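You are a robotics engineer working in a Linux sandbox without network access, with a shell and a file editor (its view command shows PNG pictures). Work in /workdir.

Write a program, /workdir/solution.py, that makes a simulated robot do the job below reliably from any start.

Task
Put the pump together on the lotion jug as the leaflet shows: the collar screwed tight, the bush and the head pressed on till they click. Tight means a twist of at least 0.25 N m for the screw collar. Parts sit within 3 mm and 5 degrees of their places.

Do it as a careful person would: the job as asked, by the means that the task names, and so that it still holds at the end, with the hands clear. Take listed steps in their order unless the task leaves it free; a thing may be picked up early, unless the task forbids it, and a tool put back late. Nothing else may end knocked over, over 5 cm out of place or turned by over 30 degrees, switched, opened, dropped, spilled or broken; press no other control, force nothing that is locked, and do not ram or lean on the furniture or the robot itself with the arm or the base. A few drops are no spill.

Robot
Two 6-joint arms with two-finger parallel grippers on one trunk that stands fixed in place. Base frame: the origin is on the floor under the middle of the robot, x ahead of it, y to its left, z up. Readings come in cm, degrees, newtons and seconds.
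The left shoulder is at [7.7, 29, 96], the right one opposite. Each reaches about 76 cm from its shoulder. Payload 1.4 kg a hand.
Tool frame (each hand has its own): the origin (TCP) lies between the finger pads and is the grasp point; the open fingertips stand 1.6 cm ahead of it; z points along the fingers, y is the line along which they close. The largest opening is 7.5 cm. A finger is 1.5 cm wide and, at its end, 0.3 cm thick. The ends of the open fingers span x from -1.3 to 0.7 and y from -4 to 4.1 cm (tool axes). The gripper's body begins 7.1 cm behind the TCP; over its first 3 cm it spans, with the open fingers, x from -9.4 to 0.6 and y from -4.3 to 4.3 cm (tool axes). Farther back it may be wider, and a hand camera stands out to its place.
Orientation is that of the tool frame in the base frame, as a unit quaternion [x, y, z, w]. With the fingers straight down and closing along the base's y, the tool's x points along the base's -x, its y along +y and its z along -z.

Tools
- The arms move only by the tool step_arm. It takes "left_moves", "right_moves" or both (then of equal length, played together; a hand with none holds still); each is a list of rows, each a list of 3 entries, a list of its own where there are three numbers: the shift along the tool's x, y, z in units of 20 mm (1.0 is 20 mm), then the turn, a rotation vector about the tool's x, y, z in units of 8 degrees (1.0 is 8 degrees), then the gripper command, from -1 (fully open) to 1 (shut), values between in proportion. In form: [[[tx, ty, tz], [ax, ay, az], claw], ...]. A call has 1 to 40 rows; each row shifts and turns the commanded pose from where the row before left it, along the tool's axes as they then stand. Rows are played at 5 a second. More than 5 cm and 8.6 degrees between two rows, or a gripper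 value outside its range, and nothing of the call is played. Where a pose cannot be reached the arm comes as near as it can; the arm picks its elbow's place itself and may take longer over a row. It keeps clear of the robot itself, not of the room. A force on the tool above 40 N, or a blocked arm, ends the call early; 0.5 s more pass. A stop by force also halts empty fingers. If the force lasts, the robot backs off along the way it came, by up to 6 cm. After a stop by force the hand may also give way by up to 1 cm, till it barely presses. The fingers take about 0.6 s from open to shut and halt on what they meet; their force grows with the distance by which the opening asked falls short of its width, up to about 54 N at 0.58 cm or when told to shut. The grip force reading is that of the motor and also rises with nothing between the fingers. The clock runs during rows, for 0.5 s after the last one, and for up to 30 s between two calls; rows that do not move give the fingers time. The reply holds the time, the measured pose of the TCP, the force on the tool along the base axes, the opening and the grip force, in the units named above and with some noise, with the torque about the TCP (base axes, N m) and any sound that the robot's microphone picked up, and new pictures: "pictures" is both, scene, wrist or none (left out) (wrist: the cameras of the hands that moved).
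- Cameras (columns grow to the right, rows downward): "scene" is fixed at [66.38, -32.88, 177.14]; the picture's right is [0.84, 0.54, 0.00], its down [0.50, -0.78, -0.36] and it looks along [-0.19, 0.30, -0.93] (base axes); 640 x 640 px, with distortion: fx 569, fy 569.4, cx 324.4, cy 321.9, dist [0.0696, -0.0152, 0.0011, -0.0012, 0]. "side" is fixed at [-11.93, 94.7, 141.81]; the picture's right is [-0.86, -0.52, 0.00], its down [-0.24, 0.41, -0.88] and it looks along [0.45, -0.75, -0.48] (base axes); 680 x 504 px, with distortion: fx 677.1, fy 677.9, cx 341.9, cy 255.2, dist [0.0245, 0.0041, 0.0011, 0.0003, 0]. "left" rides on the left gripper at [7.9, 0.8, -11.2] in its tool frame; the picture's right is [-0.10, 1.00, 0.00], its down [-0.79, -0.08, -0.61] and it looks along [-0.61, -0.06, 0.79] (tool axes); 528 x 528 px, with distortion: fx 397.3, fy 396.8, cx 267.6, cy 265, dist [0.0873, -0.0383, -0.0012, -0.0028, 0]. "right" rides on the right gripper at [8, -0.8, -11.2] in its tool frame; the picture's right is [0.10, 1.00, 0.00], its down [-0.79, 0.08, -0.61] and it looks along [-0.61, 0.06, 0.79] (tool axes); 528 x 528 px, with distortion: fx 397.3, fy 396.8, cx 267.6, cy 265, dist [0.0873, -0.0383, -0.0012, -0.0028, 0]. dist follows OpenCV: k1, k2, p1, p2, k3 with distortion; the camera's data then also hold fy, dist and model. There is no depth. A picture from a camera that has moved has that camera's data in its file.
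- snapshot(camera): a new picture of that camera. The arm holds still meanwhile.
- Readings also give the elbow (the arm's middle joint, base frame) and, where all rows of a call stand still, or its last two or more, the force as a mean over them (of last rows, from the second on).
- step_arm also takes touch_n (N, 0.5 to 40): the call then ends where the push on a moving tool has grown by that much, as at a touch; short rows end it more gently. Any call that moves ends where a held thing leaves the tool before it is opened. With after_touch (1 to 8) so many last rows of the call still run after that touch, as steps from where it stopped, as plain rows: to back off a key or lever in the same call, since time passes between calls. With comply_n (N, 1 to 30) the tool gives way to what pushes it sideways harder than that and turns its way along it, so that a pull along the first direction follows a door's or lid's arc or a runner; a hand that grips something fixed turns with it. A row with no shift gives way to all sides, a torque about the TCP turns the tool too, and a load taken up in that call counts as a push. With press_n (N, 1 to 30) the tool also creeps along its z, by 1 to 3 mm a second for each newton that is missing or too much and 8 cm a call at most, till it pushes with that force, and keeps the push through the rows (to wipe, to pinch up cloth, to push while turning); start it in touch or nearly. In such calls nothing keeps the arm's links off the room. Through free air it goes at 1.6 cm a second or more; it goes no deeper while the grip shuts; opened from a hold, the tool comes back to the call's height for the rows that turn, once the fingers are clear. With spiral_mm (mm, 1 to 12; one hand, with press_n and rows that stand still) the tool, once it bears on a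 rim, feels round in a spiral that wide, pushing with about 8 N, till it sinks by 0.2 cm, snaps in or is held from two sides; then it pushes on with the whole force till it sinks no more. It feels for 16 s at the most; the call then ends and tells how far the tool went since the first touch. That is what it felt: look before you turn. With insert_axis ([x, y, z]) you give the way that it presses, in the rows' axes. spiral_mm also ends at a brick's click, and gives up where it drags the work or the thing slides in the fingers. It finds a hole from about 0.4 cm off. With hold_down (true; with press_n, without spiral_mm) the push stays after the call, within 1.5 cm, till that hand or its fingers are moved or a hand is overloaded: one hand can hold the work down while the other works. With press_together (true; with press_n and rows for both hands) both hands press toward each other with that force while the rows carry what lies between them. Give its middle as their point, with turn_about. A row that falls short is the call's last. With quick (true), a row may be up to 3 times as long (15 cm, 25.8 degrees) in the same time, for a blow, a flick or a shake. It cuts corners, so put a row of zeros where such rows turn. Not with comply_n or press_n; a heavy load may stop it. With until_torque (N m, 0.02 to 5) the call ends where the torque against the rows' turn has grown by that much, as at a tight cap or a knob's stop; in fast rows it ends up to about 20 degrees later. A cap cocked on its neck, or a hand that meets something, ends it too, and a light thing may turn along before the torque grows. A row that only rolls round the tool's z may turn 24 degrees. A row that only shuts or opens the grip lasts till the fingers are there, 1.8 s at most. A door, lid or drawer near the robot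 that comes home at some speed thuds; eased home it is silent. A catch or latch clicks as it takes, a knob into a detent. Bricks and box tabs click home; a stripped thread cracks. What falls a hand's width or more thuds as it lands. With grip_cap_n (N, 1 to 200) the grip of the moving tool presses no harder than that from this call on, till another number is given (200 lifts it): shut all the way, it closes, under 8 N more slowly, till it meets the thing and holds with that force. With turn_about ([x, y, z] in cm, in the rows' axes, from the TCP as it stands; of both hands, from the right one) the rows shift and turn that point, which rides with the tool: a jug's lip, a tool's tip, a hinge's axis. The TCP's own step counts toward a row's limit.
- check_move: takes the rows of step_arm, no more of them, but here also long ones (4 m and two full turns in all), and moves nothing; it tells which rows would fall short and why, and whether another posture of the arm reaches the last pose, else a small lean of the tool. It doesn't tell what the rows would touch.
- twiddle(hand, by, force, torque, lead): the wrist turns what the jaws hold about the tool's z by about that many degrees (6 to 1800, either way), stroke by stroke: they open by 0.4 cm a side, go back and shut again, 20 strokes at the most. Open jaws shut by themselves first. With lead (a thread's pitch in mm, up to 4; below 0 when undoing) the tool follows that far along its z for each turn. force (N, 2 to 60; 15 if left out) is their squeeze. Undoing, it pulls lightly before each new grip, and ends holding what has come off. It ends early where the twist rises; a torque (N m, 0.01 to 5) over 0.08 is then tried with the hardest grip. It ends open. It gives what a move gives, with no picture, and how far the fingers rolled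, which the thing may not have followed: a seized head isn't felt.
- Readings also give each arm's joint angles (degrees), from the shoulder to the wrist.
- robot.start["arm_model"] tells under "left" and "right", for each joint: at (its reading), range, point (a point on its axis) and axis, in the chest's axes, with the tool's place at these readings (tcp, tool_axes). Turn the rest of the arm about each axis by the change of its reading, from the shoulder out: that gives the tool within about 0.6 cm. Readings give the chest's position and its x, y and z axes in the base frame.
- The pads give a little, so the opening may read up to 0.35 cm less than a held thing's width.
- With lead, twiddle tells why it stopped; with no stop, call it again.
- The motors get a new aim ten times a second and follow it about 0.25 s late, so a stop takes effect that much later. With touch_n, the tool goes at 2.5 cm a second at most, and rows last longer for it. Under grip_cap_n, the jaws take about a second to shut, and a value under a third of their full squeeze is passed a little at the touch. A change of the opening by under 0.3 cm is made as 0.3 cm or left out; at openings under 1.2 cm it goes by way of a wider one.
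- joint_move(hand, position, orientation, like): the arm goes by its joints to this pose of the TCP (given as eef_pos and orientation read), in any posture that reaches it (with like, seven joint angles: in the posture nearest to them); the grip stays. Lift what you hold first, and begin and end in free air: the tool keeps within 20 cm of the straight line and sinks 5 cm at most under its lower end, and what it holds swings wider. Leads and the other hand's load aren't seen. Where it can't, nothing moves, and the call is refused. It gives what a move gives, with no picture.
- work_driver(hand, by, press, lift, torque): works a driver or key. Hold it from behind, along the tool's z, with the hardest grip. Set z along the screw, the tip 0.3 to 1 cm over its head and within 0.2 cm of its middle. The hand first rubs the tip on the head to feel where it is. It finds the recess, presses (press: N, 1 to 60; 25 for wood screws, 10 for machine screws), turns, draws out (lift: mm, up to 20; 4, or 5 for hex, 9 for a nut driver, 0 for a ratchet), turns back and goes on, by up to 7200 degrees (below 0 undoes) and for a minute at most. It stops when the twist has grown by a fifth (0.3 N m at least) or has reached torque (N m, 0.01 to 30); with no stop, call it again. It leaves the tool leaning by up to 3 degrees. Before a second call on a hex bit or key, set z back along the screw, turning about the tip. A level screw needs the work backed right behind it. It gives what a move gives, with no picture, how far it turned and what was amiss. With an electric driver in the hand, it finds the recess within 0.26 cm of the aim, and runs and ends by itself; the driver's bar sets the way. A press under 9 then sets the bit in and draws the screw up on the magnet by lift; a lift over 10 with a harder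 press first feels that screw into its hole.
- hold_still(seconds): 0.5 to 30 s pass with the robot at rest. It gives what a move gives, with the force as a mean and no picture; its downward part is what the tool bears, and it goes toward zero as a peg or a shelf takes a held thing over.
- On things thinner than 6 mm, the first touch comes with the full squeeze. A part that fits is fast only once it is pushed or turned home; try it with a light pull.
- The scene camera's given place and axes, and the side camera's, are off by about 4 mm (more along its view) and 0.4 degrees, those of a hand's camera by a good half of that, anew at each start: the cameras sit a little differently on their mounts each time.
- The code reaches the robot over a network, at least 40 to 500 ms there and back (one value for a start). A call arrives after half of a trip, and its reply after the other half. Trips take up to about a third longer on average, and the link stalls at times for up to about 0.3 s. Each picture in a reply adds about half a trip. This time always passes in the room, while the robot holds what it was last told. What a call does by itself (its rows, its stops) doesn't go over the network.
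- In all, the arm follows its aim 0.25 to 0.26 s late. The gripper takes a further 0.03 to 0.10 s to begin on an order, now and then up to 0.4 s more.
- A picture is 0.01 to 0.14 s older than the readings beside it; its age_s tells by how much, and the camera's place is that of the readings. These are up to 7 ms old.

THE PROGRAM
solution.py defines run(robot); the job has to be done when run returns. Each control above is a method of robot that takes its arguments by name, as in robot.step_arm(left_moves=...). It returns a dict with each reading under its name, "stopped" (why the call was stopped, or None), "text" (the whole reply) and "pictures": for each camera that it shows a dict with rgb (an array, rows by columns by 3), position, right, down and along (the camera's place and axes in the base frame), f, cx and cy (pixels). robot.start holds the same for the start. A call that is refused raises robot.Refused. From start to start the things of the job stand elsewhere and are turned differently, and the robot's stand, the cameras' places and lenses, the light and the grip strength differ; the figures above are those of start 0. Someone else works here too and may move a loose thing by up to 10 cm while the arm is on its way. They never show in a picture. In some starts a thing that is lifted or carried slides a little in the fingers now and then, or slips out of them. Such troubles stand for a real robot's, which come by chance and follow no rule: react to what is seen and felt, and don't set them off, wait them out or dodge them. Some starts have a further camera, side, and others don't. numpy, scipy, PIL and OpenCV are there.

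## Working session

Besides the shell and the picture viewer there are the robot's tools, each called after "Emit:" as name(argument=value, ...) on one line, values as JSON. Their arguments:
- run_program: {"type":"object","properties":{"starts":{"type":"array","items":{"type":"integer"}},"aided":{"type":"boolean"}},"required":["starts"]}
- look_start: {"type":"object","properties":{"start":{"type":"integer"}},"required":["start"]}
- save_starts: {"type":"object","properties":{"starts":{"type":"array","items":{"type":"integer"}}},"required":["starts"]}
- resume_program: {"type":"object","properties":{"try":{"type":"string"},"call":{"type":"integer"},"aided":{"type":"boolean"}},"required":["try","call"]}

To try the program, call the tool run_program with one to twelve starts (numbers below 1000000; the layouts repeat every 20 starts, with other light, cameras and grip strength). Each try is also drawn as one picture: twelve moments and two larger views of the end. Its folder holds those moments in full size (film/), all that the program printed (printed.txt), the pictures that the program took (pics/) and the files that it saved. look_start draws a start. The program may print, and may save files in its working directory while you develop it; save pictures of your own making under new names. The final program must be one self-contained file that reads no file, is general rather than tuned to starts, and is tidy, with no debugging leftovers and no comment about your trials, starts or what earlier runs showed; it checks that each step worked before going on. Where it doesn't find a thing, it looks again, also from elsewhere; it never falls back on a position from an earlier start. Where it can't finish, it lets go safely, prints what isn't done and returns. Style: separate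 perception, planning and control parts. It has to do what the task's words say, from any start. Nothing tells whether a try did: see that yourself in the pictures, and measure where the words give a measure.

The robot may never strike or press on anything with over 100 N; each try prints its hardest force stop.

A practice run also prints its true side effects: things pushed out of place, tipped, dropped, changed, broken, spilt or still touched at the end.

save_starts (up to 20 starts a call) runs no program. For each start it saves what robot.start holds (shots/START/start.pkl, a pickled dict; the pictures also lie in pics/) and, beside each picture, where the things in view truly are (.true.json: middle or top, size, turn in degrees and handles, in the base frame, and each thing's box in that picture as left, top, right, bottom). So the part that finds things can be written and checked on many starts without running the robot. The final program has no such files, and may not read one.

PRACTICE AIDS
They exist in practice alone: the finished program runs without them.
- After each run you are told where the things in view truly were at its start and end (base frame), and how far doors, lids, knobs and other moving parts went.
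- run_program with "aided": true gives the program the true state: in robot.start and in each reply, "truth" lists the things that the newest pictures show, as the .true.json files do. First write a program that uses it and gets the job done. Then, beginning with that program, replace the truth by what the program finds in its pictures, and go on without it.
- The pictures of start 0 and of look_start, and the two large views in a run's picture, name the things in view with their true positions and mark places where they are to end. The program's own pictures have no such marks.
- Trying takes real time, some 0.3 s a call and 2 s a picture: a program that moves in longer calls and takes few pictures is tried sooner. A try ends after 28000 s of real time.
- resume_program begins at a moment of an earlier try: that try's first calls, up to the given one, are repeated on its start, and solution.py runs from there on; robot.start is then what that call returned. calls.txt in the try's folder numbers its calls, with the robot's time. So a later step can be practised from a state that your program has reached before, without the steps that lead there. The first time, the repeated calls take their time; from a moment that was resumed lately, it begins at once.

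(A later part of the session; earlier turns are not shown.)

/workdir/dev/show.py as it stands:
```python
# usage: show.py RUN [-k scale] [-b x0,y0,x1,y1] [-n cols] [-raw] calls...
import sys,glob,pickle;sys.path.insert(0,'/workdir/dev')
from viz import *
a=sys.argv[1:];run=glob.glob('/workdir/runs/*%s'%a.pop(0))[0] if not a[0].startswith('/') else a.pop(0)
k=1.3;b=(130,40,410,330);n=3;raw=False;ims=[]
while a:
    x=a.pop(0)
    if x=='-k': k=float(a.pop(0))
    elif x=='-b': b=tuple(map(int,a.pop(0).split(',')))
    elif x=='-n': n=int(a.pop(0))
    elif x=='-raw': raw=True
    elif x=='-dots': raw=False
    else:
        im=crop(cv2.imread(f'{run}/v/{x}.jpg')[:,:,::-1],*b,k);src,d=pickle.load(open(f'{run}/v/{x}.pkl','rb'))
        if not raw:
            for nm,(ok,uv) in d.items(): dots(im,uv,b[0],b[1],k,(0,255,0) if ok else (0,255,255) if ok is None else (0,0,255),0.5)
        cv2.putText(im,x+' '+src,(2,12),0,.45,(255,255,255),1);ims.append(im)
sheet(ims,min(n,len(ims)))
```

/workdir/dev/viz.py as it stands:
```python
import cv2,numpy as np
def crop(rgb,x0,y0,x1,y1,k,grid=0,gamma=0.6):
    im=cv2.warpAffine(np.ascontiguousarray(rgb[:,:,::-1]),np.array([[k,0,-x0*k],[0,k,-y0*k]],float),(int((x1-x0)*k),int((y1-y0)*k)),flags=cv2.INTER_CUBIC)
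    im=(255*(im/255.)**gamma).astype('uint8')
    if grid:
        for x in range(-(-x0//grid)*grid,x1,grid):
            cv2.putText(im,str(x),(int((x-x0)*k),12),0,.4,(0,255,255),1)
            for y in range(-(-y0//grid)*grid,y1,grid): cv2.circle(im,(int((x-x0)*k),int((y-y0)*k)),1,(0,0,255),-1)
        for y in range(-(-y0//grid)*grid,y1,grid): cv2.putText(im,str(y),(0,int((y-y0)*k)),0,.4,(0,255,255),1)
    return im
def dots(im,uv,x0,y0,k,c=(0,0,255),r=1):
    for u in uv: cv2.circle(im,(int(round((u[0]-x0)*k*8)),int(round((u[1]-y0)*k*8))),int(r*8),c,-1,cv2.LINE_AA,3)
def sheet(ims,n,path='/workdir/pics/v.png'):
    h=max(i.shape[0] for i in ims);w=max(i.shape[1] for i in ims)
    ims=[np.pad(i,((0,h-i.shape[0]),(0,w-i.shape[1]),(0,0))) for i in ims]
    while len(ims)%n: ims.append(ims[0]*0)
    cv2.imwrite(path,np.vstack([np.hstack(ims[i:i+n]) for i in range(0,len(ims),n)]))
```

```bash
cd /workdir; tail -c +29001 src/m_planner.py; cat src/b_parts.py
```

```text
# ======================================================================================
# Geometry: the pump's parts, the things around them, and the hand
# ======================================================================================

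TABLE = 74.0
BOARD_THICKNESS = 0.8
NECK_HEIGHT = 12.6


def tube(inner, outer, height, x=0.0, y=0.0):
    return Lathe([(inner, 0), (outer, 0), (outer, height), (inner, height)], frame([x, y, 0]))


def rounded_square(half, corner, z):
    t = np.linspace(0, np.pi / 2, 7)
    arc = half - corner + corner * np.column_stack([np.cos(t), np.sin(t)])
    return [(sx * x, sy * y, z) for x, y in arc for sx in (1, -1) for sy in (1, -1)]


def board(*fixtures):
    return Shape([box((-12.75, 12.75), (-12.75, 12.75), (-BOARD_THICKNESS, 0)), *fixtures], 0.2, 1.0)


BOARDS = ("left board", "right board")
FURNITURE = {
    "holder": Shape([box((-7.48, 7.48), (-7.48, 7.48), (0, 3))], 0.2, 1.0),
    "left board": board(tube(0.53, 1.05, 3.4, 6, -6), tube(1.4, 1.88, 0.47, 6, 5), tube(0, 0.79, 1.1, -4, 8),
                        tube(0.39, 0.7, 0.6, -8, 1), box((-9.2, -4.8), (-8.56, -8.04), (0, 0.8)),
                        box((-9.2, -4.8), (-5.96, -5.44), (0, 0.8))),
    "right board": board(tube(0, 0.84, 1.1, 7, -5.5), tube(0.32, 0.64, 0.6, -8, -0.5)),
    "leaflet": Shape([Hull([(x, y, z) for x, z in ((-9.65, 0), (9.65, 0), (3.8, 26.5)) for y in (-21, 21)])], 0.4, 3.0),
    "jug": Shape([Lathe([(1.73, -2.5), (2.13, -2.5), (2.13, -2.29), (2.6, -2.29), (2.6, -1.93), (2.13, -1.93),
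                         (2.13, 0), (1.73, 0)]),
                  Hull(rounded_square(5.18, 2.25, -11.5) + rounded_square(5.18, 2.25, -4.0)
                       + rounded_square(5.06, 2.25, -3.1) + rounded_square(2.8, 2.7, -2.4))], 0.12, 0.6),
}


# Ranges of tint: the logarithms of red over green, of blue over green, and of brightness.
PAINTS = {
    "red": ((0.3, 1.3), (-0.28, 0.05), (-1.6, 0.3)),
    "orange": ((0.2, 1.0), (-1.5, -0.3), (-1.8, 0.4)),
    "blue": ((-0.9, -0.08), (0.22, 1.1), (-1.5, 0.2)),
    "teal": ((-1.3, -0.3), (-0.16, 0.12), (-2.0, 0.2)),
    "white": ((-0.03, 0.08), (-0.09, 0.04), (-0.5, 1.0)),
    "grey": ((-0.035, 0.06), (-0.06, 0.04), (-1.1, 0.25)),
    "steel": ((-0.045, 0.1), (-0.12, 0.03), (-1.2, 0.8)),
    "black": ((-0.05, 0.08), (-0.07, 0.05), (-3.0, -0.65)),
}
TABLE_COLOUR, BOARD_COLOUR = np.array([0.86, 1.0, 0.91]), np.array([0.61, 0.68, 0.73])
UPRIGHT, UPSIDE_DOWN, LYING = (0, 0, -1), (0, 0, 1), (1, 0, 0)


@dataclass(frozen=True)
class Part:
    """A part in its own frame: z is up once it is fitted, and x is its front, if it has one."""
    shape: Shape
    paint: str
    rests: tuple                # the directions that can point down while it lies loose
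    onto: str                   # the thing that centres it
    seat: float                 # height of its origin above the jug's rim, once fitted
    meets: float                # height above its seat at which it meets what is fitted already
    let_go: tuple               # heights above its seat at which the fingers may let go, the best first
    grips: tuple                # (height, width) where the pads may take it, the best first
    safe: float = None          # height above its seat from which it can only slide home, where it has to be lowered
    form: str = "round"         # "round", "ball", or "keyed" where its front has to face the label
    reversible: bool = False    # either end may be up
    squeeze: float = 30.0       # N
    waits: float = 0.0          # height above its seat at which it rests until it is pressed or screwed home
    wall: float = 0.0           # where it is to be taken by its wall: how far that is from its axis
    play: float = 0.09          # how far off the axis it may come down
    pressed_at: float = None    # where it is to be pressed home: the opening between the fingertips that press
    flange: tuple = ()          # (height, radius down to which the fingertips may reach, thickness)
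    sunk: bool = False          # it is out of sight once fitted
    sway: float = 180.0         # how far round from its front or back the fingers are safe to come, in degrees


PARTS = {
    "gasket": Part(
        Shape([Lathe([(1.69, -0.15), (2.2, -0.15), (2.2, 0.15), (1.69, 0.15)])], 0.08, 0.2),
        paint="red", rests=(UPRIGHT,),
        onto="jug", seat=0.15, meets=0.0, let_go=(0.4, 0.55, 0.7), grips=((0.0, 0.6),), reversible=True, squeeze=12.0, wall=1.9, play=0.13),
    "barrel": Part(
        Shape([Lathe([(0, -6.05), (0.39, -6.05), (0.5, -5.94), (0.5, -2.12), (1.6, -1.14), (1.6, 4.75), (2.2, 4.75),
                      (2.2, 5.05), (1.6, 5.05), (1.6, 6.05), (1.45, 6.05), (1.35, 5.95), (1.35, -0.9), (0, -2.0)])]),
        paint="white", rests=((1, 0, -0.1), UPRIGHT, UPSIDE_DOWN),
        onto="jug", seat=-4.45, meets=6.05, safe=5.6, let_go=(2.8, 3.4, 4.0, 4.6), grips=((3.2, 3.2), (2.2, 3.2), (0.5, 3.2), (-4.0, 1.0)),
        flange=(4.9, 1.77, 0.3), play=0.12),
    "steel ball": Part(
        Shape([sphere(0.7)], 0.06, 0.15),
        paint="steel", rests=(UPRIGHT,),
        onto="barrel", seat=-5.4, meets=7.0, let_go=(7.9, 8.2), grips=((0.0, 1.4),), form="ball", squeeze=12.0, sunk=True, play=0.2),
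    "spring": Part(
        Shape([Coil(1.16, 4.34, 0.16, 9, 0.75)]),
        paint="steel", rests=(UPRIGHT, LYING),
        onto="barrel", seat=-3.2, meets=7.05, safe=6.3, let_go=(4.8, 5.3, 5.8), grips=((1.2, 2.5),), reversible=True, squeeze=12.0, sunk=True, play=0.11),
    "piston": Part(
        Shape([Lathe([(0, -3.5), (1.1, -3.5), (1.3, -3.3), (1.3, -2.37), (1.19, -2.25), (0.9, -2.25), (0.9, 3.5),
                      (0.65, 3.5), (0.65, 1.5), (0, 1.5)])]),
        paint="grey", rests=(UPRIGHT, (1, 0, 0.07), UPSIDE_DOWN),
        onto="barrel", seat=2.5, meets=2.6, safe=1.8, let_go=(0.2, 0.7), grips=((1.6, 1.8), (0.4, 1.8))),
    "bush": Part(
        Shape([Lathe([(0.95, -0.9), (1.22, -0.9), (1.3, -0.82), (1.3, -0.07), (1.59, -0.07), (1.59, 0.82),
                      (1.51, 0.9), (0.95, 0.9)])], 0.08, 0.2),
        paint="teal", rests=(UPRIGHT, UPSIDE_DOWN, (1, 0, -0.39), LYING),
        onto="piston", seat=1.67, meets=5.2, safe=4.3, let_go=(0.7, 1.2, 2.0), grips=((0.42, 3.2),), waits=0.17, pressed_at=2.15),
    "collar": Part(
        Shape([Lathe([(2.3, -1.15), (2.7, -1.15), (2.7, 1.03), (2.58, 1.15), (1.65, 1.15), (1.65, 0.9), (2.3, 0.9)])]),
        paint="black", rests=(UPRIGHT, UPSIDE_DOWN, LYING),
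        onto="barrel", seat=-0.25, meets=2.0, safe=1.5, let_go=(1.0,), grips=((0.1, 5.4),), waits=0.95, play=0.11),
    "blue ball": Part(
        Shape([sphere(0.6)], 0.06, 0.15),
        paint="blue", rests=(UPRIGHT,),
        onto="piston", seat=5.2, meets=0.8, let_go=(1.4, 1.55, 1.7), grips=((0.0, 1.2),), form="ball", squeeze=12.0, play=0.13),
    "clip": Part(
        Shape([Lathe([(0.955, -0.98), (1.28, -0.98), (1.28, 0.98), (0.955, 0.98)], slot=0.8),
               box((-2.37, -1.1), (-0.125, 0.125), (-0.98, 0.98))], 0.08, 0.2),
        paint="orange", rests=(UPRIGHT, (-0.49, 0.87, 0), (-0.49, -0.87, 0), (1, 0, 0)),
        onto="piston", seat=3.55, meets=3.45, safe=2.5, let_go=(0.15, 0.6), grips=((0.2, 2.56),), form="keyed", sway=30.0),
    "head": Part(
        Shape([Lathe([(0.93, -1.4), (1.25, -1.4), (1.25, 0.3), (1.88, 0.3), (1.88, 1.19), (1.2, 1.37), (0, 1.45),
                      (0, 0.1), (0.93, 0.1)]),
               rod(0.42, (1.5, 0, 0.81), (4.56, 0, 0.68)), rod(0.42, (4.46, 0, 0.78), (5.2, 0, -0.29))]),
        paint="black", rests=(UPRIGHT, (0.07, 0, 1), (0.23, 0.91, -0.35), (0.23, -0.91, -0.35)),
        onto="piston", seat=6.12, meets=1.3, safe=1.1, let_go=(0.0,), grips=((0.75, 3.76), (-0.65, 2.5)), form="keyed", waits=0.6, pressed_at=0.0),
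}
SHAPES = {**FURNITURE, **{name: part.shape for name, part in PARTS.items()}}
PAINTED = {"leaflet": "white", **{name: part.paint for name, part in PARTS.items()}}


def finger(side):
    """One finger in the tool's frame, with its pad in the plane y = 0."""
    tip = [(0.67, 0, 1.46), (0.67, 0.27, 1.46), (-0.41, 0, 1.46), (-0.41, 0.27, 1.46), (-1.55, 0.01, 0.3)]
    middle = [(0.67, 0.03, -1), (0.57, 0.77, -1), (-2.5, 0.03, -1), (-1.9, 0.6, -1)]
    root = [(0.67, 0.33, -6.1), (0.7, 2.32, -5.1), (0.7, 2.32, -6.1), (-6.8, 0.33, -6.1), (-4.5, 2.2, -6.1)]
    return Shape([Hull(np.array(points) * [1, side, 1]) for points in (tip + middle, middle + root)], 0.1, 0.35)


SIDES = (1, -1)
FINGERS = [finger(side) for side in SIDES]
PALM = Shape([box((-9.5, 0.75), (-5.6, 5.6), (-10.0, -6.6)), box((-9.5, -3.5), (-5.6, 5.6), (-6.7, -4.8)),
              rod(3.6, (-4.4, 0, -10), (-4.4, 0, -23))], 1.0, 1.5)
CAMERA_BODY = Shape([box((-1.6, 1.6), (-1.6, 1.6), (-3.4, -0.1))], 1.0, 1.0)
LIMB = Shape([rod(4.2, (0, 0, -2), (0, 0, 28))], 2.0, 3.0)
WIDEST, FINGERTIP = 7.5, 1.46
```

```bash
cd /workdir; cat dev/lg.sh dev/seg.sh; cat dev/hooks.py; ls runs/031_start258; W=170 dev/lg.sh 031_start258 0 420 | head -150
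```

```text
#!/bin/bash
# lg.sh RUN [from] [to] [-a]
f=$(ls -d /workdir/runs/*$1)/log.txt
awk -v a=${2:-0} -v b=${3:-99999} '{ if (match($0,/^\[[0-9]+\]/)) n=substr($0,2,RLENGTH-2)+0; if (n>=a && n<=b) print }' $f | if [ "$4" == "-a" ]; then cat; else grep -v "  look\|CHECKPOINT\|  move"; fi | cut -c1-${W:-170}
#!/bin/bash
# seg.sh RUN 'from regex' 'to regex' [look]
f='STOPPED\|look\|CHECK'; [ -n "$4" ] && f='CHECK'
grep -a -v "$f" /workdir/runs/$1/log.txt | awk -v a="$2" -v b="$3" '$0~a{p=1} $0~b{if(p)exit} p' | cut -c1-${W:-130}
# development hooks: logging, overlay pictures, checkpoints, truth
exec(open('/workdir/dev/truthy.py').read())
import traceback
class Dev: calls=0; pics=0; out=None; truth={}; t0=time.time(); last=None; raw=False
def log(*a):
    if Dev.out is None: Dev.out=open('log.txt','w')
    print('[%d]'%Dev.calls,*[('%.2f'%x if isinstance(x,(float,np.floating)) else x) for x in a],file=Dev.out,flush=True)
def describe(t):
    if t.hand is None: return 'NONE'
    f=lambda T:'-' if T is None else '%.0f/%.0f'%(heading(np.cross(T[:3,1],UP))/DEG,np.arccos(-T[2,2])/DEG)
    return '%s %s %.1f %s>%s h%.1f w%.1f'%(type(t.target).__name__,t.hand[0],t.cost,f(t.take.tool),f(t.leave.tool),t.leave.height,t.hold.width)
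def note_truth(r):
    t=r.get('truth')
    if t is None: return
    for x in (t['things'] if isinstance(t,dict) else t):
        n=short(x)
        if n: Dev.truth[n]=dict(x,call=Dev.calls)
class Proxy:
    def __init__(s,robot): s.r=robot;s.start=robot.start;s.Refused=robot.Refused;s.f=open('replies.txt','w');note_truth(robot.start)
    def __getattr__(s,k):
        if k.startswith('__'): raise AttributeError(k)
        fn=getattr(s.r,k)
        def call(**kw):
            r=fn(**kw);Dev.calls+=1;note_truth(r)
            if k!='snapshot':
                Dev.last=r
                print('[%d]'%Dev.calls,k,{a:(len(b) if a.endswith('moves') else b) for a,b in kw.items()},r['text'].replace('\n',' | '),file=s.f,flush=True)
                if r.get('stopped'): log('STOPPED',r['stopped'])
                for key in r:
                    if 'sound' in key or 'hear' in key: log('SOUND',r[key])
            return r
        return call
_fit=View.fit
def _dev_fit(self,name,guess=None,covariance=None):
    f=_fit(self,name,guess,covariance)
    self.fits.append((name,f))
    return f
View.fit=_dev_fit
_init=View.__init__
def _dev_init(self,scene,source,data):
    _init(self,scene,source,data);self.fits=[];self.call=Dev.calls
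View.__init__=_dev_init
_study=View.study
def _dev_study(self,names):
    self.fits=[];r=_study(self,names);dots_={};txt=[]
    for n,f in self.fits:
        if f.count<8: continue
        txt.append('%s%s %.2f/%.0f/%d'%(n,'' if r.get(n) else ('?' if r.get(n) is None else '!'),f.support,f.surprise,f.count))
        o=Outline(self.picture,SHAPES[n],f.pose,self.hider([n]));dots_[n]=(r.get(n),o.seen_at(f.pose)[0].astype('f4')) if len(o) else (None,np.zeros((0,2)))
    log('  look',self.source,', '.join(txt))
    os.makedirs('v',exist_ok=True);pickle.dump((self.source,dots_),open('v/%d.pkl'%self.call,'wb'))
    cv2.imwrite('v/%d.jpg'%self.call,self.picture.rgb[:,:,::-1],[1,95])
    return r
View.study=_dev_study
def truth_report(cell,names):
    for n in names:
        t=Dev.truth.get(n)
        if t and cell.scene.knows(n): log('   TRUTH',n,t['centre'],'tilt',t['tilt'],'yaw',t['yaw'],'@',t['call'],'belief-true',true_point(n,cell.scene.pose(n))-t['centre'])
def checkpoint(cell,tag):
    b=cell.scene.belief
    st=dict(calls=Dev.calls,scene={k:v for k,v in cell.scene.__dict__.items() if k not in('belief','arms')},poses=b.poses,parents=b.parents,slots=b.slots,cov=b.covariance,
            arms={h:(a.values,a.reading) for h,a in b.arms.items()},ctl={h:(a.aim,a.claw,a.gripped) for h,a in cell.arms.items()},truth=Dev.truth,start=Dev.start,tag=tag)
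    os.makedirs('ck',exist_ok=True);pickle.dump(st,open('ck/%d.pkl'%Dev.calls,'wb'));log('CHECKPOINT',tag,Dev.calls,'real %.0f cpu %.0f'%(time.time()-Dev.t0,time.process_time()))
def restore(robot,path):
    st=pickle.load(open(path,'rb'));Dev.start=st['start'];px=Proxy(robot);px.start=st['start'];cell=Cell(px);b=cell.scene.belief
    cell.scene.__dict__.update(st['scene']);b.poses,b.parents,b.slots,b.covariance=st['poses'],st['parents'],st['slots'],st['cov']
    for h in HANDS:
        b.arms[h].values=st['arms'][h][0];b.arms[h].read(st['arms'][h][1]);cell.arms[h].aim,cell.arms[h].claw,cell.arms[h].gripped=st['ctl'][h]
    Dev.calls=st['calls'];Dev.truth=st['truth'];return cell
def begin(robot):
    Dev.start={k:v for k,v in robot.start.items() if k!='truth'};return Cell(Proxy(robot))
_rows=Arm.rows
def _dev_rows(self,w):
    self.dev_goal=(self.model.q.copy(),np.array(w[-1]),self.aim.copy());return _rows(self,w)
Arm.rows=_dev_rows
_play=Arm.play
def _dev_play(self,rows,**o):
    g=self.__dict__.pop('dev_goal',None);r=_play(self,rows,**o)
    if g is not None:
        c=self.model.chain;e=gap(c.pose(g[1]),c.pose(self.model.q))
        if Dev.raw: log('  move',self.hand[0],len(rows),'dq',(g[1]-g[0])/DEG,'err',(self.model.q-g[1])/DEG,'xyz',e[:3],'F',np.array(r[self.hand+'_force']))
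        with open('moves.pkl','ab') as f: pickle.dump((Dev.calls,self.hand,g,self.aim.copy(),self.model.q.copy(),rows,o,r['stopped']),f)
    return r
Arm.play=_dev_play

import builtins
def dev_run(robot,ck=None,first=None,last=None):
    if ck and robot.start['time']>0:
        def far(c):
            st=pickle.load(open('/workdir/runs/%s/ck/%s.pkl'%tuple(c.split(':')[:2]),'rb'))
            return sum(size(st['arms'][h][1][:3,3]-robot.start[h+'_eef_pos']) for h in HANDS)
        c=min(ck.split(','),key=far).split(':');ck='/workdir/runs/%s/ck/%s.pkl'%tuple(c[:2]);first=c[2].replace('_',' ');last=c[3].replace('_',' ') if len(c)>3 else last
    else: ck=None
    cell=restore(robot,ck) if ck else begin(robot);names=list(PARTS);left=names[names.index(first) if first else 0:names.index(last)+1 if last else None]
    try:
        try:
            if not ck: survey(cell);log('KNOWN',[n for n in PARTS if cell.scene.knows(n)]);truth_report(cell,list(PARTS));checkpoint(cell,'survey')
            for n in list(left):
                fit_part(cell,n);left.remove(n);truth_report(cell,[n]);checkpoint(cell,n)
        except (Setback,Impasse) as e: log('GIVE UP',e)
        stand_down(cell)
    except Exception: log('CRASH',traceback.format_exc())
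    log('END',left or 'DONE','real %.0f cpu %.0f'%(time.time()-Dev.t0,time.process_time()),'sim',Dev.last['time'])
_find_part=find_part
def find_part(view,name,**k):
    n=len(view.fits);r=_find_part(view,name,**k);del view.fits[n:]
    if r: log('  found',name,view.scene.pose(name)[:3,3],'tilt %.0f'%(tilt(view.scene.pose(name))/DEG),'support %.2f'%view.supports.get(name,0))
    return r
_find_on_jug=find_on_jug
def find_on_jug(views,name,poses):
    for v in views: v.fits=[]
    r=_find_on_jug(views,name,poses)
    log('  on jug',name,r,[' '.join('%.2f/%d'%(f.support,f.count) for n,f in v.fits[:min(len(poses),12)]) for v in views]);return r
for _n in ('take','put_on','set_down','press_home','screw_tight','search'):
    def _w(f,_n=_n):
        def g(cell,name,*a):
            checkpoint(cell,'before %s %s'%(_n,name));return f(cell,name,*a)
        return g
    globals()[_n]=_w(globals()[_n])
calls.txt
ck
film
film.png
log.txt
moves.pkl
pics
printed.txt
replies.txt
solution.py
v
[6]   found collar [ 49.93 -30.44  75.94] tilt 0 support 0.78
[8]   found steel ball [62.62 20.74 75.5 ] tilt 0 support 0.60
[8]   found spring [54.43 12.98 77.05] tilt 0 support 0.69
[10]   found gasket [45.71  5.31 75.75] tilt 0 support 0.80
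[10]   found piston [42.67 19.27 78.31] tilt 0 support 0.72
[15]   found blue ball [ 52.7  -38.74  75.4 ] tilt 0 support 0.85
[15]   found clip [ 66.16 -48.29  75.23] tilt 15 support 0.70
[17]   found bush [ 42.22 -31.29  75.7 ] tilt 0 support 0.83
[17]   found head [ 46.11 -43.86  76.21] tilt 0 support 0.86
[21]   found barrel [51.27 29.4  75.72] tilt 84 support 0.77
[21] KNOWN ['gasket', 'barrel', 'steel ball', 'spring', 'piston', 'bush', 'collar', 'blue ball', 'clip', 'head']
[21]    TRUTH gasket [45.4, 5.2, 75.7] tilt 0 yaw -93.00 @ 21 belief-true [0.43 0.16 0.06]
[21]    TRUTH barrel [50.9, 29.3, 75.8] tilt 85 yaw -53.00 @ 21 belief-true [ 0.37  0.1  -0.08]
[21]    TRUTH steel ball [62.4, 20.6, 75.5] tilt 0 yaw 137.00 @ 21 belief-true [ 0.18  0.09 -0.  ]
[21]    TRUTH spring [54.1, 12.7, 77.0] tilt 0 yaw 165.00 @ 21 belief-true [0.34 0.21 0.06]
[21]    TRUTH piston [42.4, 19.1, 78.3] tilt 0 yaw -91.00 @ 21 belief-true [0.35 0.16 0.  ]
[21]    TRUTH bush [41.9, -31.3, 75.7] tilt 0 yaw 89.00 @ 21 belief-true [ 0.31  0.03 -0.  ]
[21]    TRUTH collar [49.6, -30.8, 75.9] tilt 0 yaw 12.00 @ 21 belief-true [0.4  0.07 0.04]
[21]    TRUTH blue ball [52.1, -39.2, 75.4] tilt 0 yaw -5.00 @ 21 belief-true [ 0.36  0.11 -0.  ]
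[21]    TRUTH clip [64.4, -49.0, 75.6] tilt 23 yaw 111.00 @ 21 belief-true [ 0.88 -0.   -0.24]
[21]    TRUTH head [46.6, -42.3, 76.2] tilt 0 yaw 153.00 @ 21 belief-true [0.33 0.12 0.01]
[21] gasket OnJug r 1.4 90/30>20/30 h0.7 w0.6
[30] grasp error [-0.2   0.    0.1  -0.61  0.56  0.11]
[31] opening 0.62 0.60
[33] gasket OnJug r 0.3 ->20/29 h0.4 w0.7
[41] miss [0.09 0.05 0.  ] turn 0.23 height -0.14
[45]   on jug gasket True ['0.67/261 0.66/261', '0.88/320 0.89/320']
[45] rests gasket height -0.00 miss [-0.06  0.46  0.  ] turn 0.96
[45] SETBACK gasket the gasket does not sit right
[47] gasket OnJug r 3.5 91/41>21/40 h0.7 w0.6
[56] grasp error [ 0.03 -0.03 -0.02 -0.26 -0.03 -0.24]
[57] opening 0.68 0.60
[59] gasket OnJug r 0.4 ->21/39 h0.4 w0.8
[67] miss [0.25 0.17 0.  ] turn 0.70 height -0.02
[71] miss [-0.03  0.17  0.  ] turn 0.32 height 0.29
[75] miss [0.09 0.01 0.  ] turn 0.33 height -0.19
[79]   on jug gasket True ['0.74/257 0.72/266', '0.89/320 0.89/320']
[79] rests gasket height 0.00 miss [0.07 0.   0.  ] turn 0.37
[79]    TRUTH gasket [52.4, -13.0, 86.8] tilt 0 yaw 108.00 @ 79 belief-true [ 0.48  0.16 -0.04]
[79] barrel OnJug l 3.2 51/11>-39/80 h3.4 w3.2
[87] grasp error [-0.11  0.03 -0.04 -0.13  0.26 -0.15]
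[88] opening 3.10 3.20
[90] barrel OnJug l 2.3 ->-40/83 h4.0 w3.2
[98] miss [-0.18 -0.11  0.  ] turn 0.31 height 0.03
[103] miss [ 0.09 -0.06  0.  ] turn 0.38 height -0.13
[104] down 0 [ 0.1 -0.1  0. ] 4.84 probe 4.90
[107] down at 3.97 for 4.00
[111]   on jug barrel True ['0.56/140 0.73/154 0.12/213 0.73/154 0.12/209 0.06/211 0.07/215 0.06/222 0.03/210', '0.79/275 0.80/266 0.24/283 0.79/275 0.25/287 0.28/295 0.2
[111] rests barrel height 0.01 miss [-0.19  0.02  0.  ] turn 2.55
[111]    TRUTH barrel [52.6, -13.0, 82.2] tilt 0 yaw 177.00 @ 111 belief-true [ 0.54  0.33 -0.03]
[111] steel ball OnJug l 2.0 -10/40>-40/50 h7.9 w1.4
[120] grasp error [-0.11  0.05 -0.06  0.18  0.03  0.03]
[121] opening 1.28 1.40
[123] steel ball OnJug l 0.6 ->-40/50 h7.9 w1.4
[131] miss [-0.34  0.17  0.  ] turn 0.00 height 0.33
[135] miss [ 0.26 -0.22  0.  ] turn 0.00 height -0.13
[139] miss [-0.05  0.06  0.  ] turn 0.00 height -0.12
[143] rests steel ball height -0.00 miss [0. 0. 0.] turn 0.00
[143]    TRUTH steel ball [52.5, -13.0, 81.2] tilt 65 yaw 113.00 @ 143 belief-true [0.54 0.21 0.01]
[143] spring OnJug r 1.3 42/50>21/50 h4.8 w2.5
[152] grasp error [ 0.28 -0.05  0.38  0.57 -0.62 -0.17]
[153] opening 2.42 2.50
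[155] spring OnJug r 0.7 ->19/49 h5.3 w2.5
[163] miss [0.13 0.17 0.  ] turn 0.69 height -0.14
[167] miss [ 0.04 -0.02  0.  ] turn 0.49 height -0.09
[168] down 0 [-0.02  0.11  0.  ] 5.37 probe 5.60
[170] down at 5.29 for 5.30
[174]   on jug spring True ['0.00/0 0.00/0 0.41/92 0.00/0 0.00/0 0.47/95 0.48/102 0.49/97 0.35/186 0.18/276 0.21/320 0.12/320', '0.00/0 0.00/0 0.50/124 0.00/0 0.00/0 0.51
[174] rests spring height -0.00 miss [0. 0. 0.] turn 0.00
[174]    TRUTH spring [52.5, -13.0, 83.4] tilt 0 yaw 142.00 @ 174 belief-true [0.52 0.2  0.01]
[174] piston OnJug r 0.7 50/40>21/40 h0.2 w1.8
[183] grasp error [-0.1  -0.   -0.14 -0.07  0.23  0.05]
[184] opening 1.69 1.80
[186] piston OnJug r 0.2 ->21/40 h0.2 w1.8
[194] miss [0.28 0.1  0.  ] turn 0.63 height -0.00
[198] miss [0.26 0.11 0.  ] turn 0.43 height 0.04
[202] miss [-0.04  0.06  0.  ] turn 0.04 height -0.03
[203] down 0 [ 0.06 -0.08  0.  ] 0.95 probe 1.10
[205] down at 0.14 for 0.20
[209]   on jug piston True ['0.74/138 0.68/139', '0.76/167 0.73/167']
[209] rests piston height -0.14 miss [0.03 0.03 0.  ] turn 0.50
[209]    TRUTH piston [52.5, -13.1, 89.2] tilt 0 yaw -120.00 @ 209 belief-true [ 0.5   0.24 -0.24]
[209] bush OnJug r 0.6 -10/30>21/30 h0.7 w3.2
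[217] grasp error [-0.1   0.06  0.08  0.17  0.2   0.05]
[218] opening 3.08 3.20
[220] bush OnJug r 0.3 ->21/30 h0.7 w3.2
[228] miss [0.37 0.11 0.  ] turn 0.78 height -0.28
[232] miss [0.06 0.04 0.  ] turn 0.17 height -0.26
[233] STOPPED stopped in row 11 (right hand): the force on the tool changed by as much as was asked; the commanded pose now lies on the row's line, as far along as the to
[233] down 0 [-1.52 -0.73  0.  ] 4.88 probe 3.60
[235] STOPPED stopped in row 9 (right hand): the force on the tool changed by as much as was asked; the commanded pose now lies on the row's line, as far along as the too
[235] down 1 [0.03 0.02 0.  ] 5.28 probe 3.60
[237] STOPPED stopped in row 12 (right hand): the force on the tool changed by as much as was asked; the commanded pose now lies on the row's line, as far along as the to
[237] down 2 [0.02 0.14 0.  ] 4.55 probe 3.60
[239] STOPPED stopped in row 10 (right hand): the force on the tool changed by as much as was asked; the commanded pose now lies on the row's line, as far along as the to
[239] down 3 [-0.61 -0.31  0.  ] 5.36 probe 3.60
[241] STOPPED stopped in row 13 (right hand): the force on the tool changed by as much as was asked; the commanded pose now lies on the row's line, as far along as the to
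[241] down 4 [ 0.01 -0.07  0.  ] 4.55 probe 3.60
[243] STOPPED stopped in row 11 (right hand): the force on the tool changed by as much as was asked; the commanded pose now lies on the row's line, as far along as the to
[243] down 5 [ 0.08 -0.15  0.  ] 4.51 probe 3.60
[245] STOPPED stopped in row 13 (right hand): the force on the tool changed by as much as was asked; the commanded pose now lies on the row's line, as far along as the to
[245] down 6 [-0.03  0.09  0.  ] 4.48 probe 3.60
[246] down at 4.50 for 0.70
[246] SETBACK bush the bush met something on its way down
[249] bush OnJug r 0.8 ->51/30 h0.7 w3.2
[258] miss [0.12 0.16 0.  ] turn 0.72 height -0.19
[262] miss [0.08 0.1  0.  ] turn 0.05 height -0.11
[266] miss [ 0.18 -0.03  0.  ] turn 0.37 height -0.13
[270] miss [0.09 0.14 0.  ] turn 0.45 height 0.03
[274] miss [0.   0.01 0.  ] turn 0.33 height -0.10
[275] STOPPED stopped in row 9 (right hand): the force on the tool changed by as much as was asked; the commanded pose now lies on the row's line, as far along as the too
[275] down 0 [-0.61 -0.2   0.  ] 5.34 probe 3.60
[277] down 1 [0.7  0.51 0.  ] 3.29 probe 3.60
[278] STOPPED stopped in row 4 (right hand): the force on the tool changed by as much as was asked; the commanded pose now lies on the row's line, as far along as the too
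[279] down at 3.27 for 0.70
[283]   on jug bush False ['0.48/175 0.29/217 0.29/224 0.30/220 0.47/177 0.28/222 0.08/230 0.11/247 0.08/266', '0.64/257 0.29/257 0.22/313 0.21/298 0.63/256 0.23/315 0.15
[286]   on jug bush False ['0.56/235 0.25/243 0.18/274 0.15/257 0.57/241 0.11/318 0.04/287 0.15/320 0.13/320 0.11/320 0.14/320 0.11/320']
[289]   on jug bush False ['0.61/261 0.24/265 0.18/307 0.23/267 0.60/260 0.10/300 0.23/320 0.25/320 0.25/320 0.24/320 0.19/320 0.21/320']
[291]   found bush [43.8  -9.99 75.48] tilt 69 support 0.70
[291] bush OnTable l 5.5 -4/29>-21/11 h0.0 w2.9
[300] grasp error [-0.1   0.19 -0.03  0.39  0.16  0.04]
[301] opening 1.76 2.94
[303] bush OnTable l 3.3 ->5/26 h0.0 w1.9
[311] bush OnJug l 1.6 84/27>-40/60 h0.7 w3.2
[314]   found bush [43.57 22.11 76.37] tilt 91 support 0.55
[319] grasp error [ 0.11 -0.11  0.03 -0.1  -0.25 -0.34]
[320] opening 3.08 3.20
[322] bush OnJug l 0.7 ->-39/60 h0.7 w3.2
[330] miss [ 0.01 -0.29  0.  ] turn 0.09 height -0.06
[334] miss [ 0.12 -0.08  0.  ] turn 0.16 height -0.12
[338] miss [-0.04  0.04  0.  ] turn 0.21 height 0.14
[339] down 0 [-0.82  0.81  0.  ] 5.17 probe 3.60
[341] down 1 [-0.4   0.67  0.  ] 5.17 probe 3.60
[343] down 2 [-0.8   0.51  0.  ] 5.07 probe 3.60
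[345] down 3 [-0.82  0.43  0.  ] 5.00 probe 3.60
[347] down 4 [-0.55  0.78  0.  ] 5.09 probe 3.60
[349] down 5 [-0.56  0.5   0.  ] 5.05 probe 3.60
[351] down 6 [-0.53  0.33  0.  ] 4.98 probe 3.60
[352] down at 5.22 for 0.70
[352] SETBACK bush the bush met something on its way down
[355] bush OnJug l 1.5 ->-59/56 h0.7 w3.2
[364] miss [-0.11  0.03  0.  ] turn 0.24 height -0.17
[368] miss [ 0.04 -0.02  0.  ] turn 0.28 height -0.14
[369] down 0 [-0.69  0.64  0.  ] 5.01 probe 3.60
[371] down 1 [-0.3   0.59  0.  ] 5.06 probe 3.60
[373] down 2 [-0.71  0.86  0.  ] 4.96 probe 3.60
[375] down 3 [-0.61  0.76  0.  ] 5.00 probe 3.60
[377] down 4 [-0.54  0.85  0.  ] 4.98 probe 3.60
[379] down 5 [-0.59  0.57  0.  ] 4.99 probe 3.60
[381] down 6 [-0.3   0.58  0.  ] 5.10 probe 3.60
```

```bash
cd /workdir; python dev/show.py 031_start258 -n 4 -k 1 231 232 246 257 279 282 283 338 2>&1 | tail -3; grep -a "^\[23[3-9]\]\|^\[24[0-5]\]\|^\[27[5-9]\]" runs/031_start258/replies.txt | cut -c1-420; cat runs/031_start258/printed.txt | tail -30
```

```text
[233] step_arm {'right_moves': 11, 'pictures': 'none', 'touch_n': 10} time: 425.4 | left_eef_pos: [45.07, -2.41, 101.47] | left_orientation: [0.409, 0.833, -0.185, 0.324] | left_force: [0.3, -0.2, 0.1] | left_mean force: [-0.97, 0.37, 1.14] | left_ft_torque: [-0.01, 0.02, 0.0] | left_grip_width: 2.38 | left_grasp_force: 0.0 | left_joint angles: [36.2, 24.2, 0.0, 75.2, 38.6, 76.5, -10.9] | left_elbow: [16.33, 22.42, 1
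[234] step_arm {'right_moves': 10, 'pictures': 'none'} time: 428.0 | left_eef_pos: [45.06, -2.41, 101.47] | left_orientation: [0.409, 0.833, -0.185, 0.324] | left_force: [0.1, -0.1, 0.0] | left_mean force: [0.04, -0.02, -0.44] | left_ft_torque: [0.0, 0.02, -0.02] | left_grip_width: 2.38 | left_grasp_force: 0.0 | left_joint angles: [36.2, 24.2, 0.0, 75.2, 38.6, 76.5, -10.9] | left_elbow: [16.33, 22.42, 120.11] | right
[235] step_arm {'right_moves': 15, 'pictures': 'none', 'touch_n': 10} time: 430.3 | left_eef_pos: [45.07, -2.41, 101.47] | left_orientation: [0.409, 0.833, -0.185, 0.324] | left_force: [-0.3, -0.3, -0.3] | left_ft_torque: [0.0, -0.02, -0.01] | left_grip_width: 2.38 | left_grasp_force: 0.1 | left_joint angles: [36.2, 24.2, 0.0, 75.2, 38.6, 76.5, -10.9] | left_elbow: [16.33, 22.42, 120.11] | right_eef_pos: [52.3, -13.5
[236] step_arm {'right_moves': 6, 'pictures': 'none'} time: 432.1 | left_eef_pos: [45.07, -2.41, 101.47] | left_orientation: [0.409, 0.833, -0.185, 0.324] | left_force: [-0.1, 0.6, -0.9] | left_mean force: [0.01, -0.21, 0.11] | left_ft_torque: [-0.01, 0.04, 0.0] | left_grip_width: 2.38 | left_grasp_force: 0.1 | left_joint angles: [36.2, 24.2, 0.0, 75.2, 38.6, 76.5, -10.9] | left_elbow: [16.33, 22.42, 120.11] | right_
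[237] step_arm {'right_moves': 15, 'pictures': 'none', 'touch_n': 10} time: 435.1 | left_eef_pos: [45.07, -2.41, 101.47] | left_orientation: [0.409, 0.833, -0.185, 0.324] | left_force: [0.1, 0.3, -0.6] | left_ft_torque: [0.03, 0.02, 0.05] | left_grip_width: 2.38 | left_grasp_force: 0.0 | left_joint angles: [36.2, 24.2, 0.0, 75.2, 38.6, 76.5, -10.9] | left_elbow: [16.33, 22.42, 120.11] | right_eef_pos: [52.33, -13.61,
[238] step_arm {'right_moves': 8, 'pictures': 'none'} time: 437.3 | left_eef_pos: [45.07, -2.41, 101.47] | left_orientation: [0.409, 0.833, -0.185, 0.324] | left_force: [0.0, -1.1, 0.4] | left_mean force: [0.02, -0.01, -0.23] | left_ft_torque: [0.02, 0.0, 0.01] | left_grip_width: 2.38 | left_grasp_force: 0.0 | left_joint angles: [36.2, 24.2, 0.0, 75.2, 38.6, 76.5, -10.9] | left_elbow: [16.33, 22.42, 120.11] | right_e
[239] step_arm {'right_moves': 16, 'pictures': 'none', 'touch_n': 10} time: 439.9 | left_eef_pos: [45.07, -2.41, 101.47] | left_orientation: [0.409, 0.833, -0.185, 0.324] | left_force: [-0.8, -0.1, 0.7] | left_ft_torque: [0.0, 0.02, 0.02] | left_grip_width: 2.38 | left_grasp_force: 0.0 | left_joint angles: [36.2, 24.2, 0.0, 75.2, 38.6, 76.5, -10.9] | left_elbow: [16.33, 22.42, 120.11] | right_eef_pos: [52.92, -13.18,
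[240] step_arm {'right_moves': 6, 'pictures': 'none'} time: 441.7 | left_eef_pos: [45.07, -2.41, 101.47] | left_orientation: [0.409, 0.833, -0.185, 0.324] | left_force: [-0.5, -0.2, 0.6] | left_mean force: [-0.17, 0.18, -0.1] | left_ft_torque: [0.0, 0.0, 0.02] | left_grip_width: 2.38 | left_grasp_force: 0.1 | left_joint angles: [36.2, 24.2, 0.0, 75.2, 38.6, 76.5, -10.9] | left_elbow: [16.33, 22.42, 120.11] | right_ee
[241] step_arm {'right_moves': 15, 'pictures': 'none', 'touch_n': 10} time: 444.9 | left_eef_pos: [45.07, -2.41, 101.47] | left_orientation: [0.409, 0.833, -0.185, 0.324] | left_force: [0.8, 0.7, -0.4] | left_ft_torque: [0.0, -0.02, 0.0] | left_grip_width: 2.38 | left_grasp_force: 0.0 | left_joint angles: [36.2, 24.2, 0.0, 75.2, 38.6, 76.5, -10.9] | left_elbow: [16.33, 22.42, 120.11] | right_eef_pos: [52.34, -13.4, 9
[242] step_arm {'right_moves': 8, 'pictures': 'none'} time: 447.1 | left_eef_pos: [45.07, -2.41, 101.47] | left_orientation: [0.409, 0.833, -0.185, 0.324] | left_force: [0.3, 0.0, 0.2] | left_mean force: [0.12, -0.18, 0.27] | left_ft_torque: [0.03, -0.04, -0.02] | left_grip_width: 2.38 | left_grasp_force: 0.0 | left_joint angles: [36.2, 24.2, 0.0, 75.2, 38.6, 76.5, -10.9] | left_elbow: [16.33, 22.42, 120.11] | right_
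[243] step_arm {'right_moves': 14, 'pictures': 'none', 'touch_n': 10} time: 450.0 | left_eef_pos: [45.07, -2.41, 101.47] | left_orientation: [0.409, 0.833, -0.185, 0.324] | left_force: [0.1, 0.1, -0.4] | left_ft_torque: [0.0, 0.01, 0.02] | left_grip_width: 2.38 | left_grasp_force: 0.1 | left_joint angles: [36.2, 24.2, 0.0, 75.2, 38.6, 76.5, -10.9] | left_elbow: [16.33, 22.42, 120.11] | right_eef_pos: [52.26, -13.33, 
[244] step_arm {'right_moves': 8, 'pictures': 'none'} time: 452.1 | left_eef_pos: [45.07, -2.41, 101.47] | left_orientation: [0.409, 0.833, -0.185, 0.324] | left_force: [0.6, 0.0, 0.6] | left_mean force: [0.21, -0.05, 0.25] | left_ft_torque: [0.01, 0.02, -0.02] | left_grip_width: 2.38 | left_grasp_force: 0.1 | left_joint angles: [36.2, 24.2, 0.0, 75.2, 38.6, 76.5, -10.9] | left_elbow: [16.33, 22.42, 120.11] | right_e
[245] step_arm {'right_moves': 15, 'pictures': 'none', 'touch_n': 10} time: 455.3 | left_eef_pos: [45.07, -2.41, 101.47] | left_orientation: [0.409, 0.833, -0.185, 0.324] | left_force: [1.0, -0.6, 0.0] | left_ft_torque: [0.0, 0.01, 0.02] | left_grip_width: 2.38 | left_grasp_force: 0.1 | left_joint angles: [36.2, 24.2, 0.0, 75.2, 38.6, 76.5, -10.9] | left_elbow: [16.33, 22.42, 120.11] | right_eef_pos: [52.36, -13.56, 
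[275] step_arm {'right_moves': 12, 'pictures': 'none', 'touch_n': 10} time: 499.8 | left_eef_pos: [44.23, -4.26, 102.78] | left_orientation: [0.344, 0.881, -0.133, 0.295] | left_force: [0.6, 0.2, 0.2] | left_ft_torque: [0.0, -0.01, -0.04] | left_grip_width: 2.38 | left_grasp_force: 0.0 | left_joint angles: [41.0, 31.0, 0.0, 59.4, 52.0, 87.2, -0.7] | left_elbow: [17.79, 19.8, 118.6] | right_eef_pos: [53.12, -13.21, 94
[276] step_arm {'right_moves': 6, 'pictures': 'none'} time: 501.8 | left_eef_pos: [44.23, -4.26, 102.78] | left_orientation: [0.344, 0.881, -0.133, 0.295] | left_force: [-0.8, 0.4, -0.5] | left_mean force: [-0.27, 0.23, -0.18] | left_ft_torque: [0.05, 0.0, -0.01] | left_grip_width: 2.38 | left_grasp_force: 0.1 | left_joint angles: [41.0, 31.0, 0.0, 59.4, 52.0, 87.2, -0.7] | left_elbow: [17.79, 19.8, 118.6] | right_ee
[277] step_arm {'right_moves': 16, 'pictures': 'none', 'touch_n': 10} time: 505.6 | left_eef_pos: [44.23, -4.26, 102.78] | left_orientation: [0.344, 0.881, -0.133, 0.295] | left_force: [0.0, 1.5, -0.1] | left_mean force: [-0.22, -0.19, -0.42] | left_ft_torque: [0.01, 0.01, 0.01] | left_grip_width: 2.38 | left_grasp_force: 0.0 | left_joint angles: [41.0, 31.0, 0.0, 59.4, 52.0, 87.2, -0.7] | left_elbow: [17.79, 19.8, 1
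[278] step_arm {'right_moves': 16, 'pictures': 'none', 'touch_n': 10} time: 507.1 | left_eef_pos: [44.23, -4.26, 102.78] | left_orientation: [0.344, 0.881, -0.133, 0.295] | left_force: [0.0, 0.2, 0.7] | left_ft_torque: [0.01, 0.02, 0.03] | left_grip_width: 2.38 | left_grasp_force: 0.0 | left_joint angles: [41.0, 31.0, 0.0, 59.4, 52.0, 87.2, -0.7] | left_elbow: [17.79, 19.8, 118.6] | right_eef_pos: [51.75, -13.73, 92.
gasket: the gasket does not sit right
bush: the bush met something on its way down
bush: the bush met something on its way down
bush: the bush met something on its way down
bush: the bush met something on its way down
bush: the bush met something on its way down
bush: the bush met something on its way down
bush: the bush met something on its way down
bush: the bush met something on its way down
bush: the bush met something on its way down
bush: the bush met something on its way down
bush: the bush does not lie as it seemed to
bush: the bush met something on its way down
bush: the bush met something on its way down
bush: the bush met something on its way down
bush: the bush met something on its way down
bush: the bush does not line up
```

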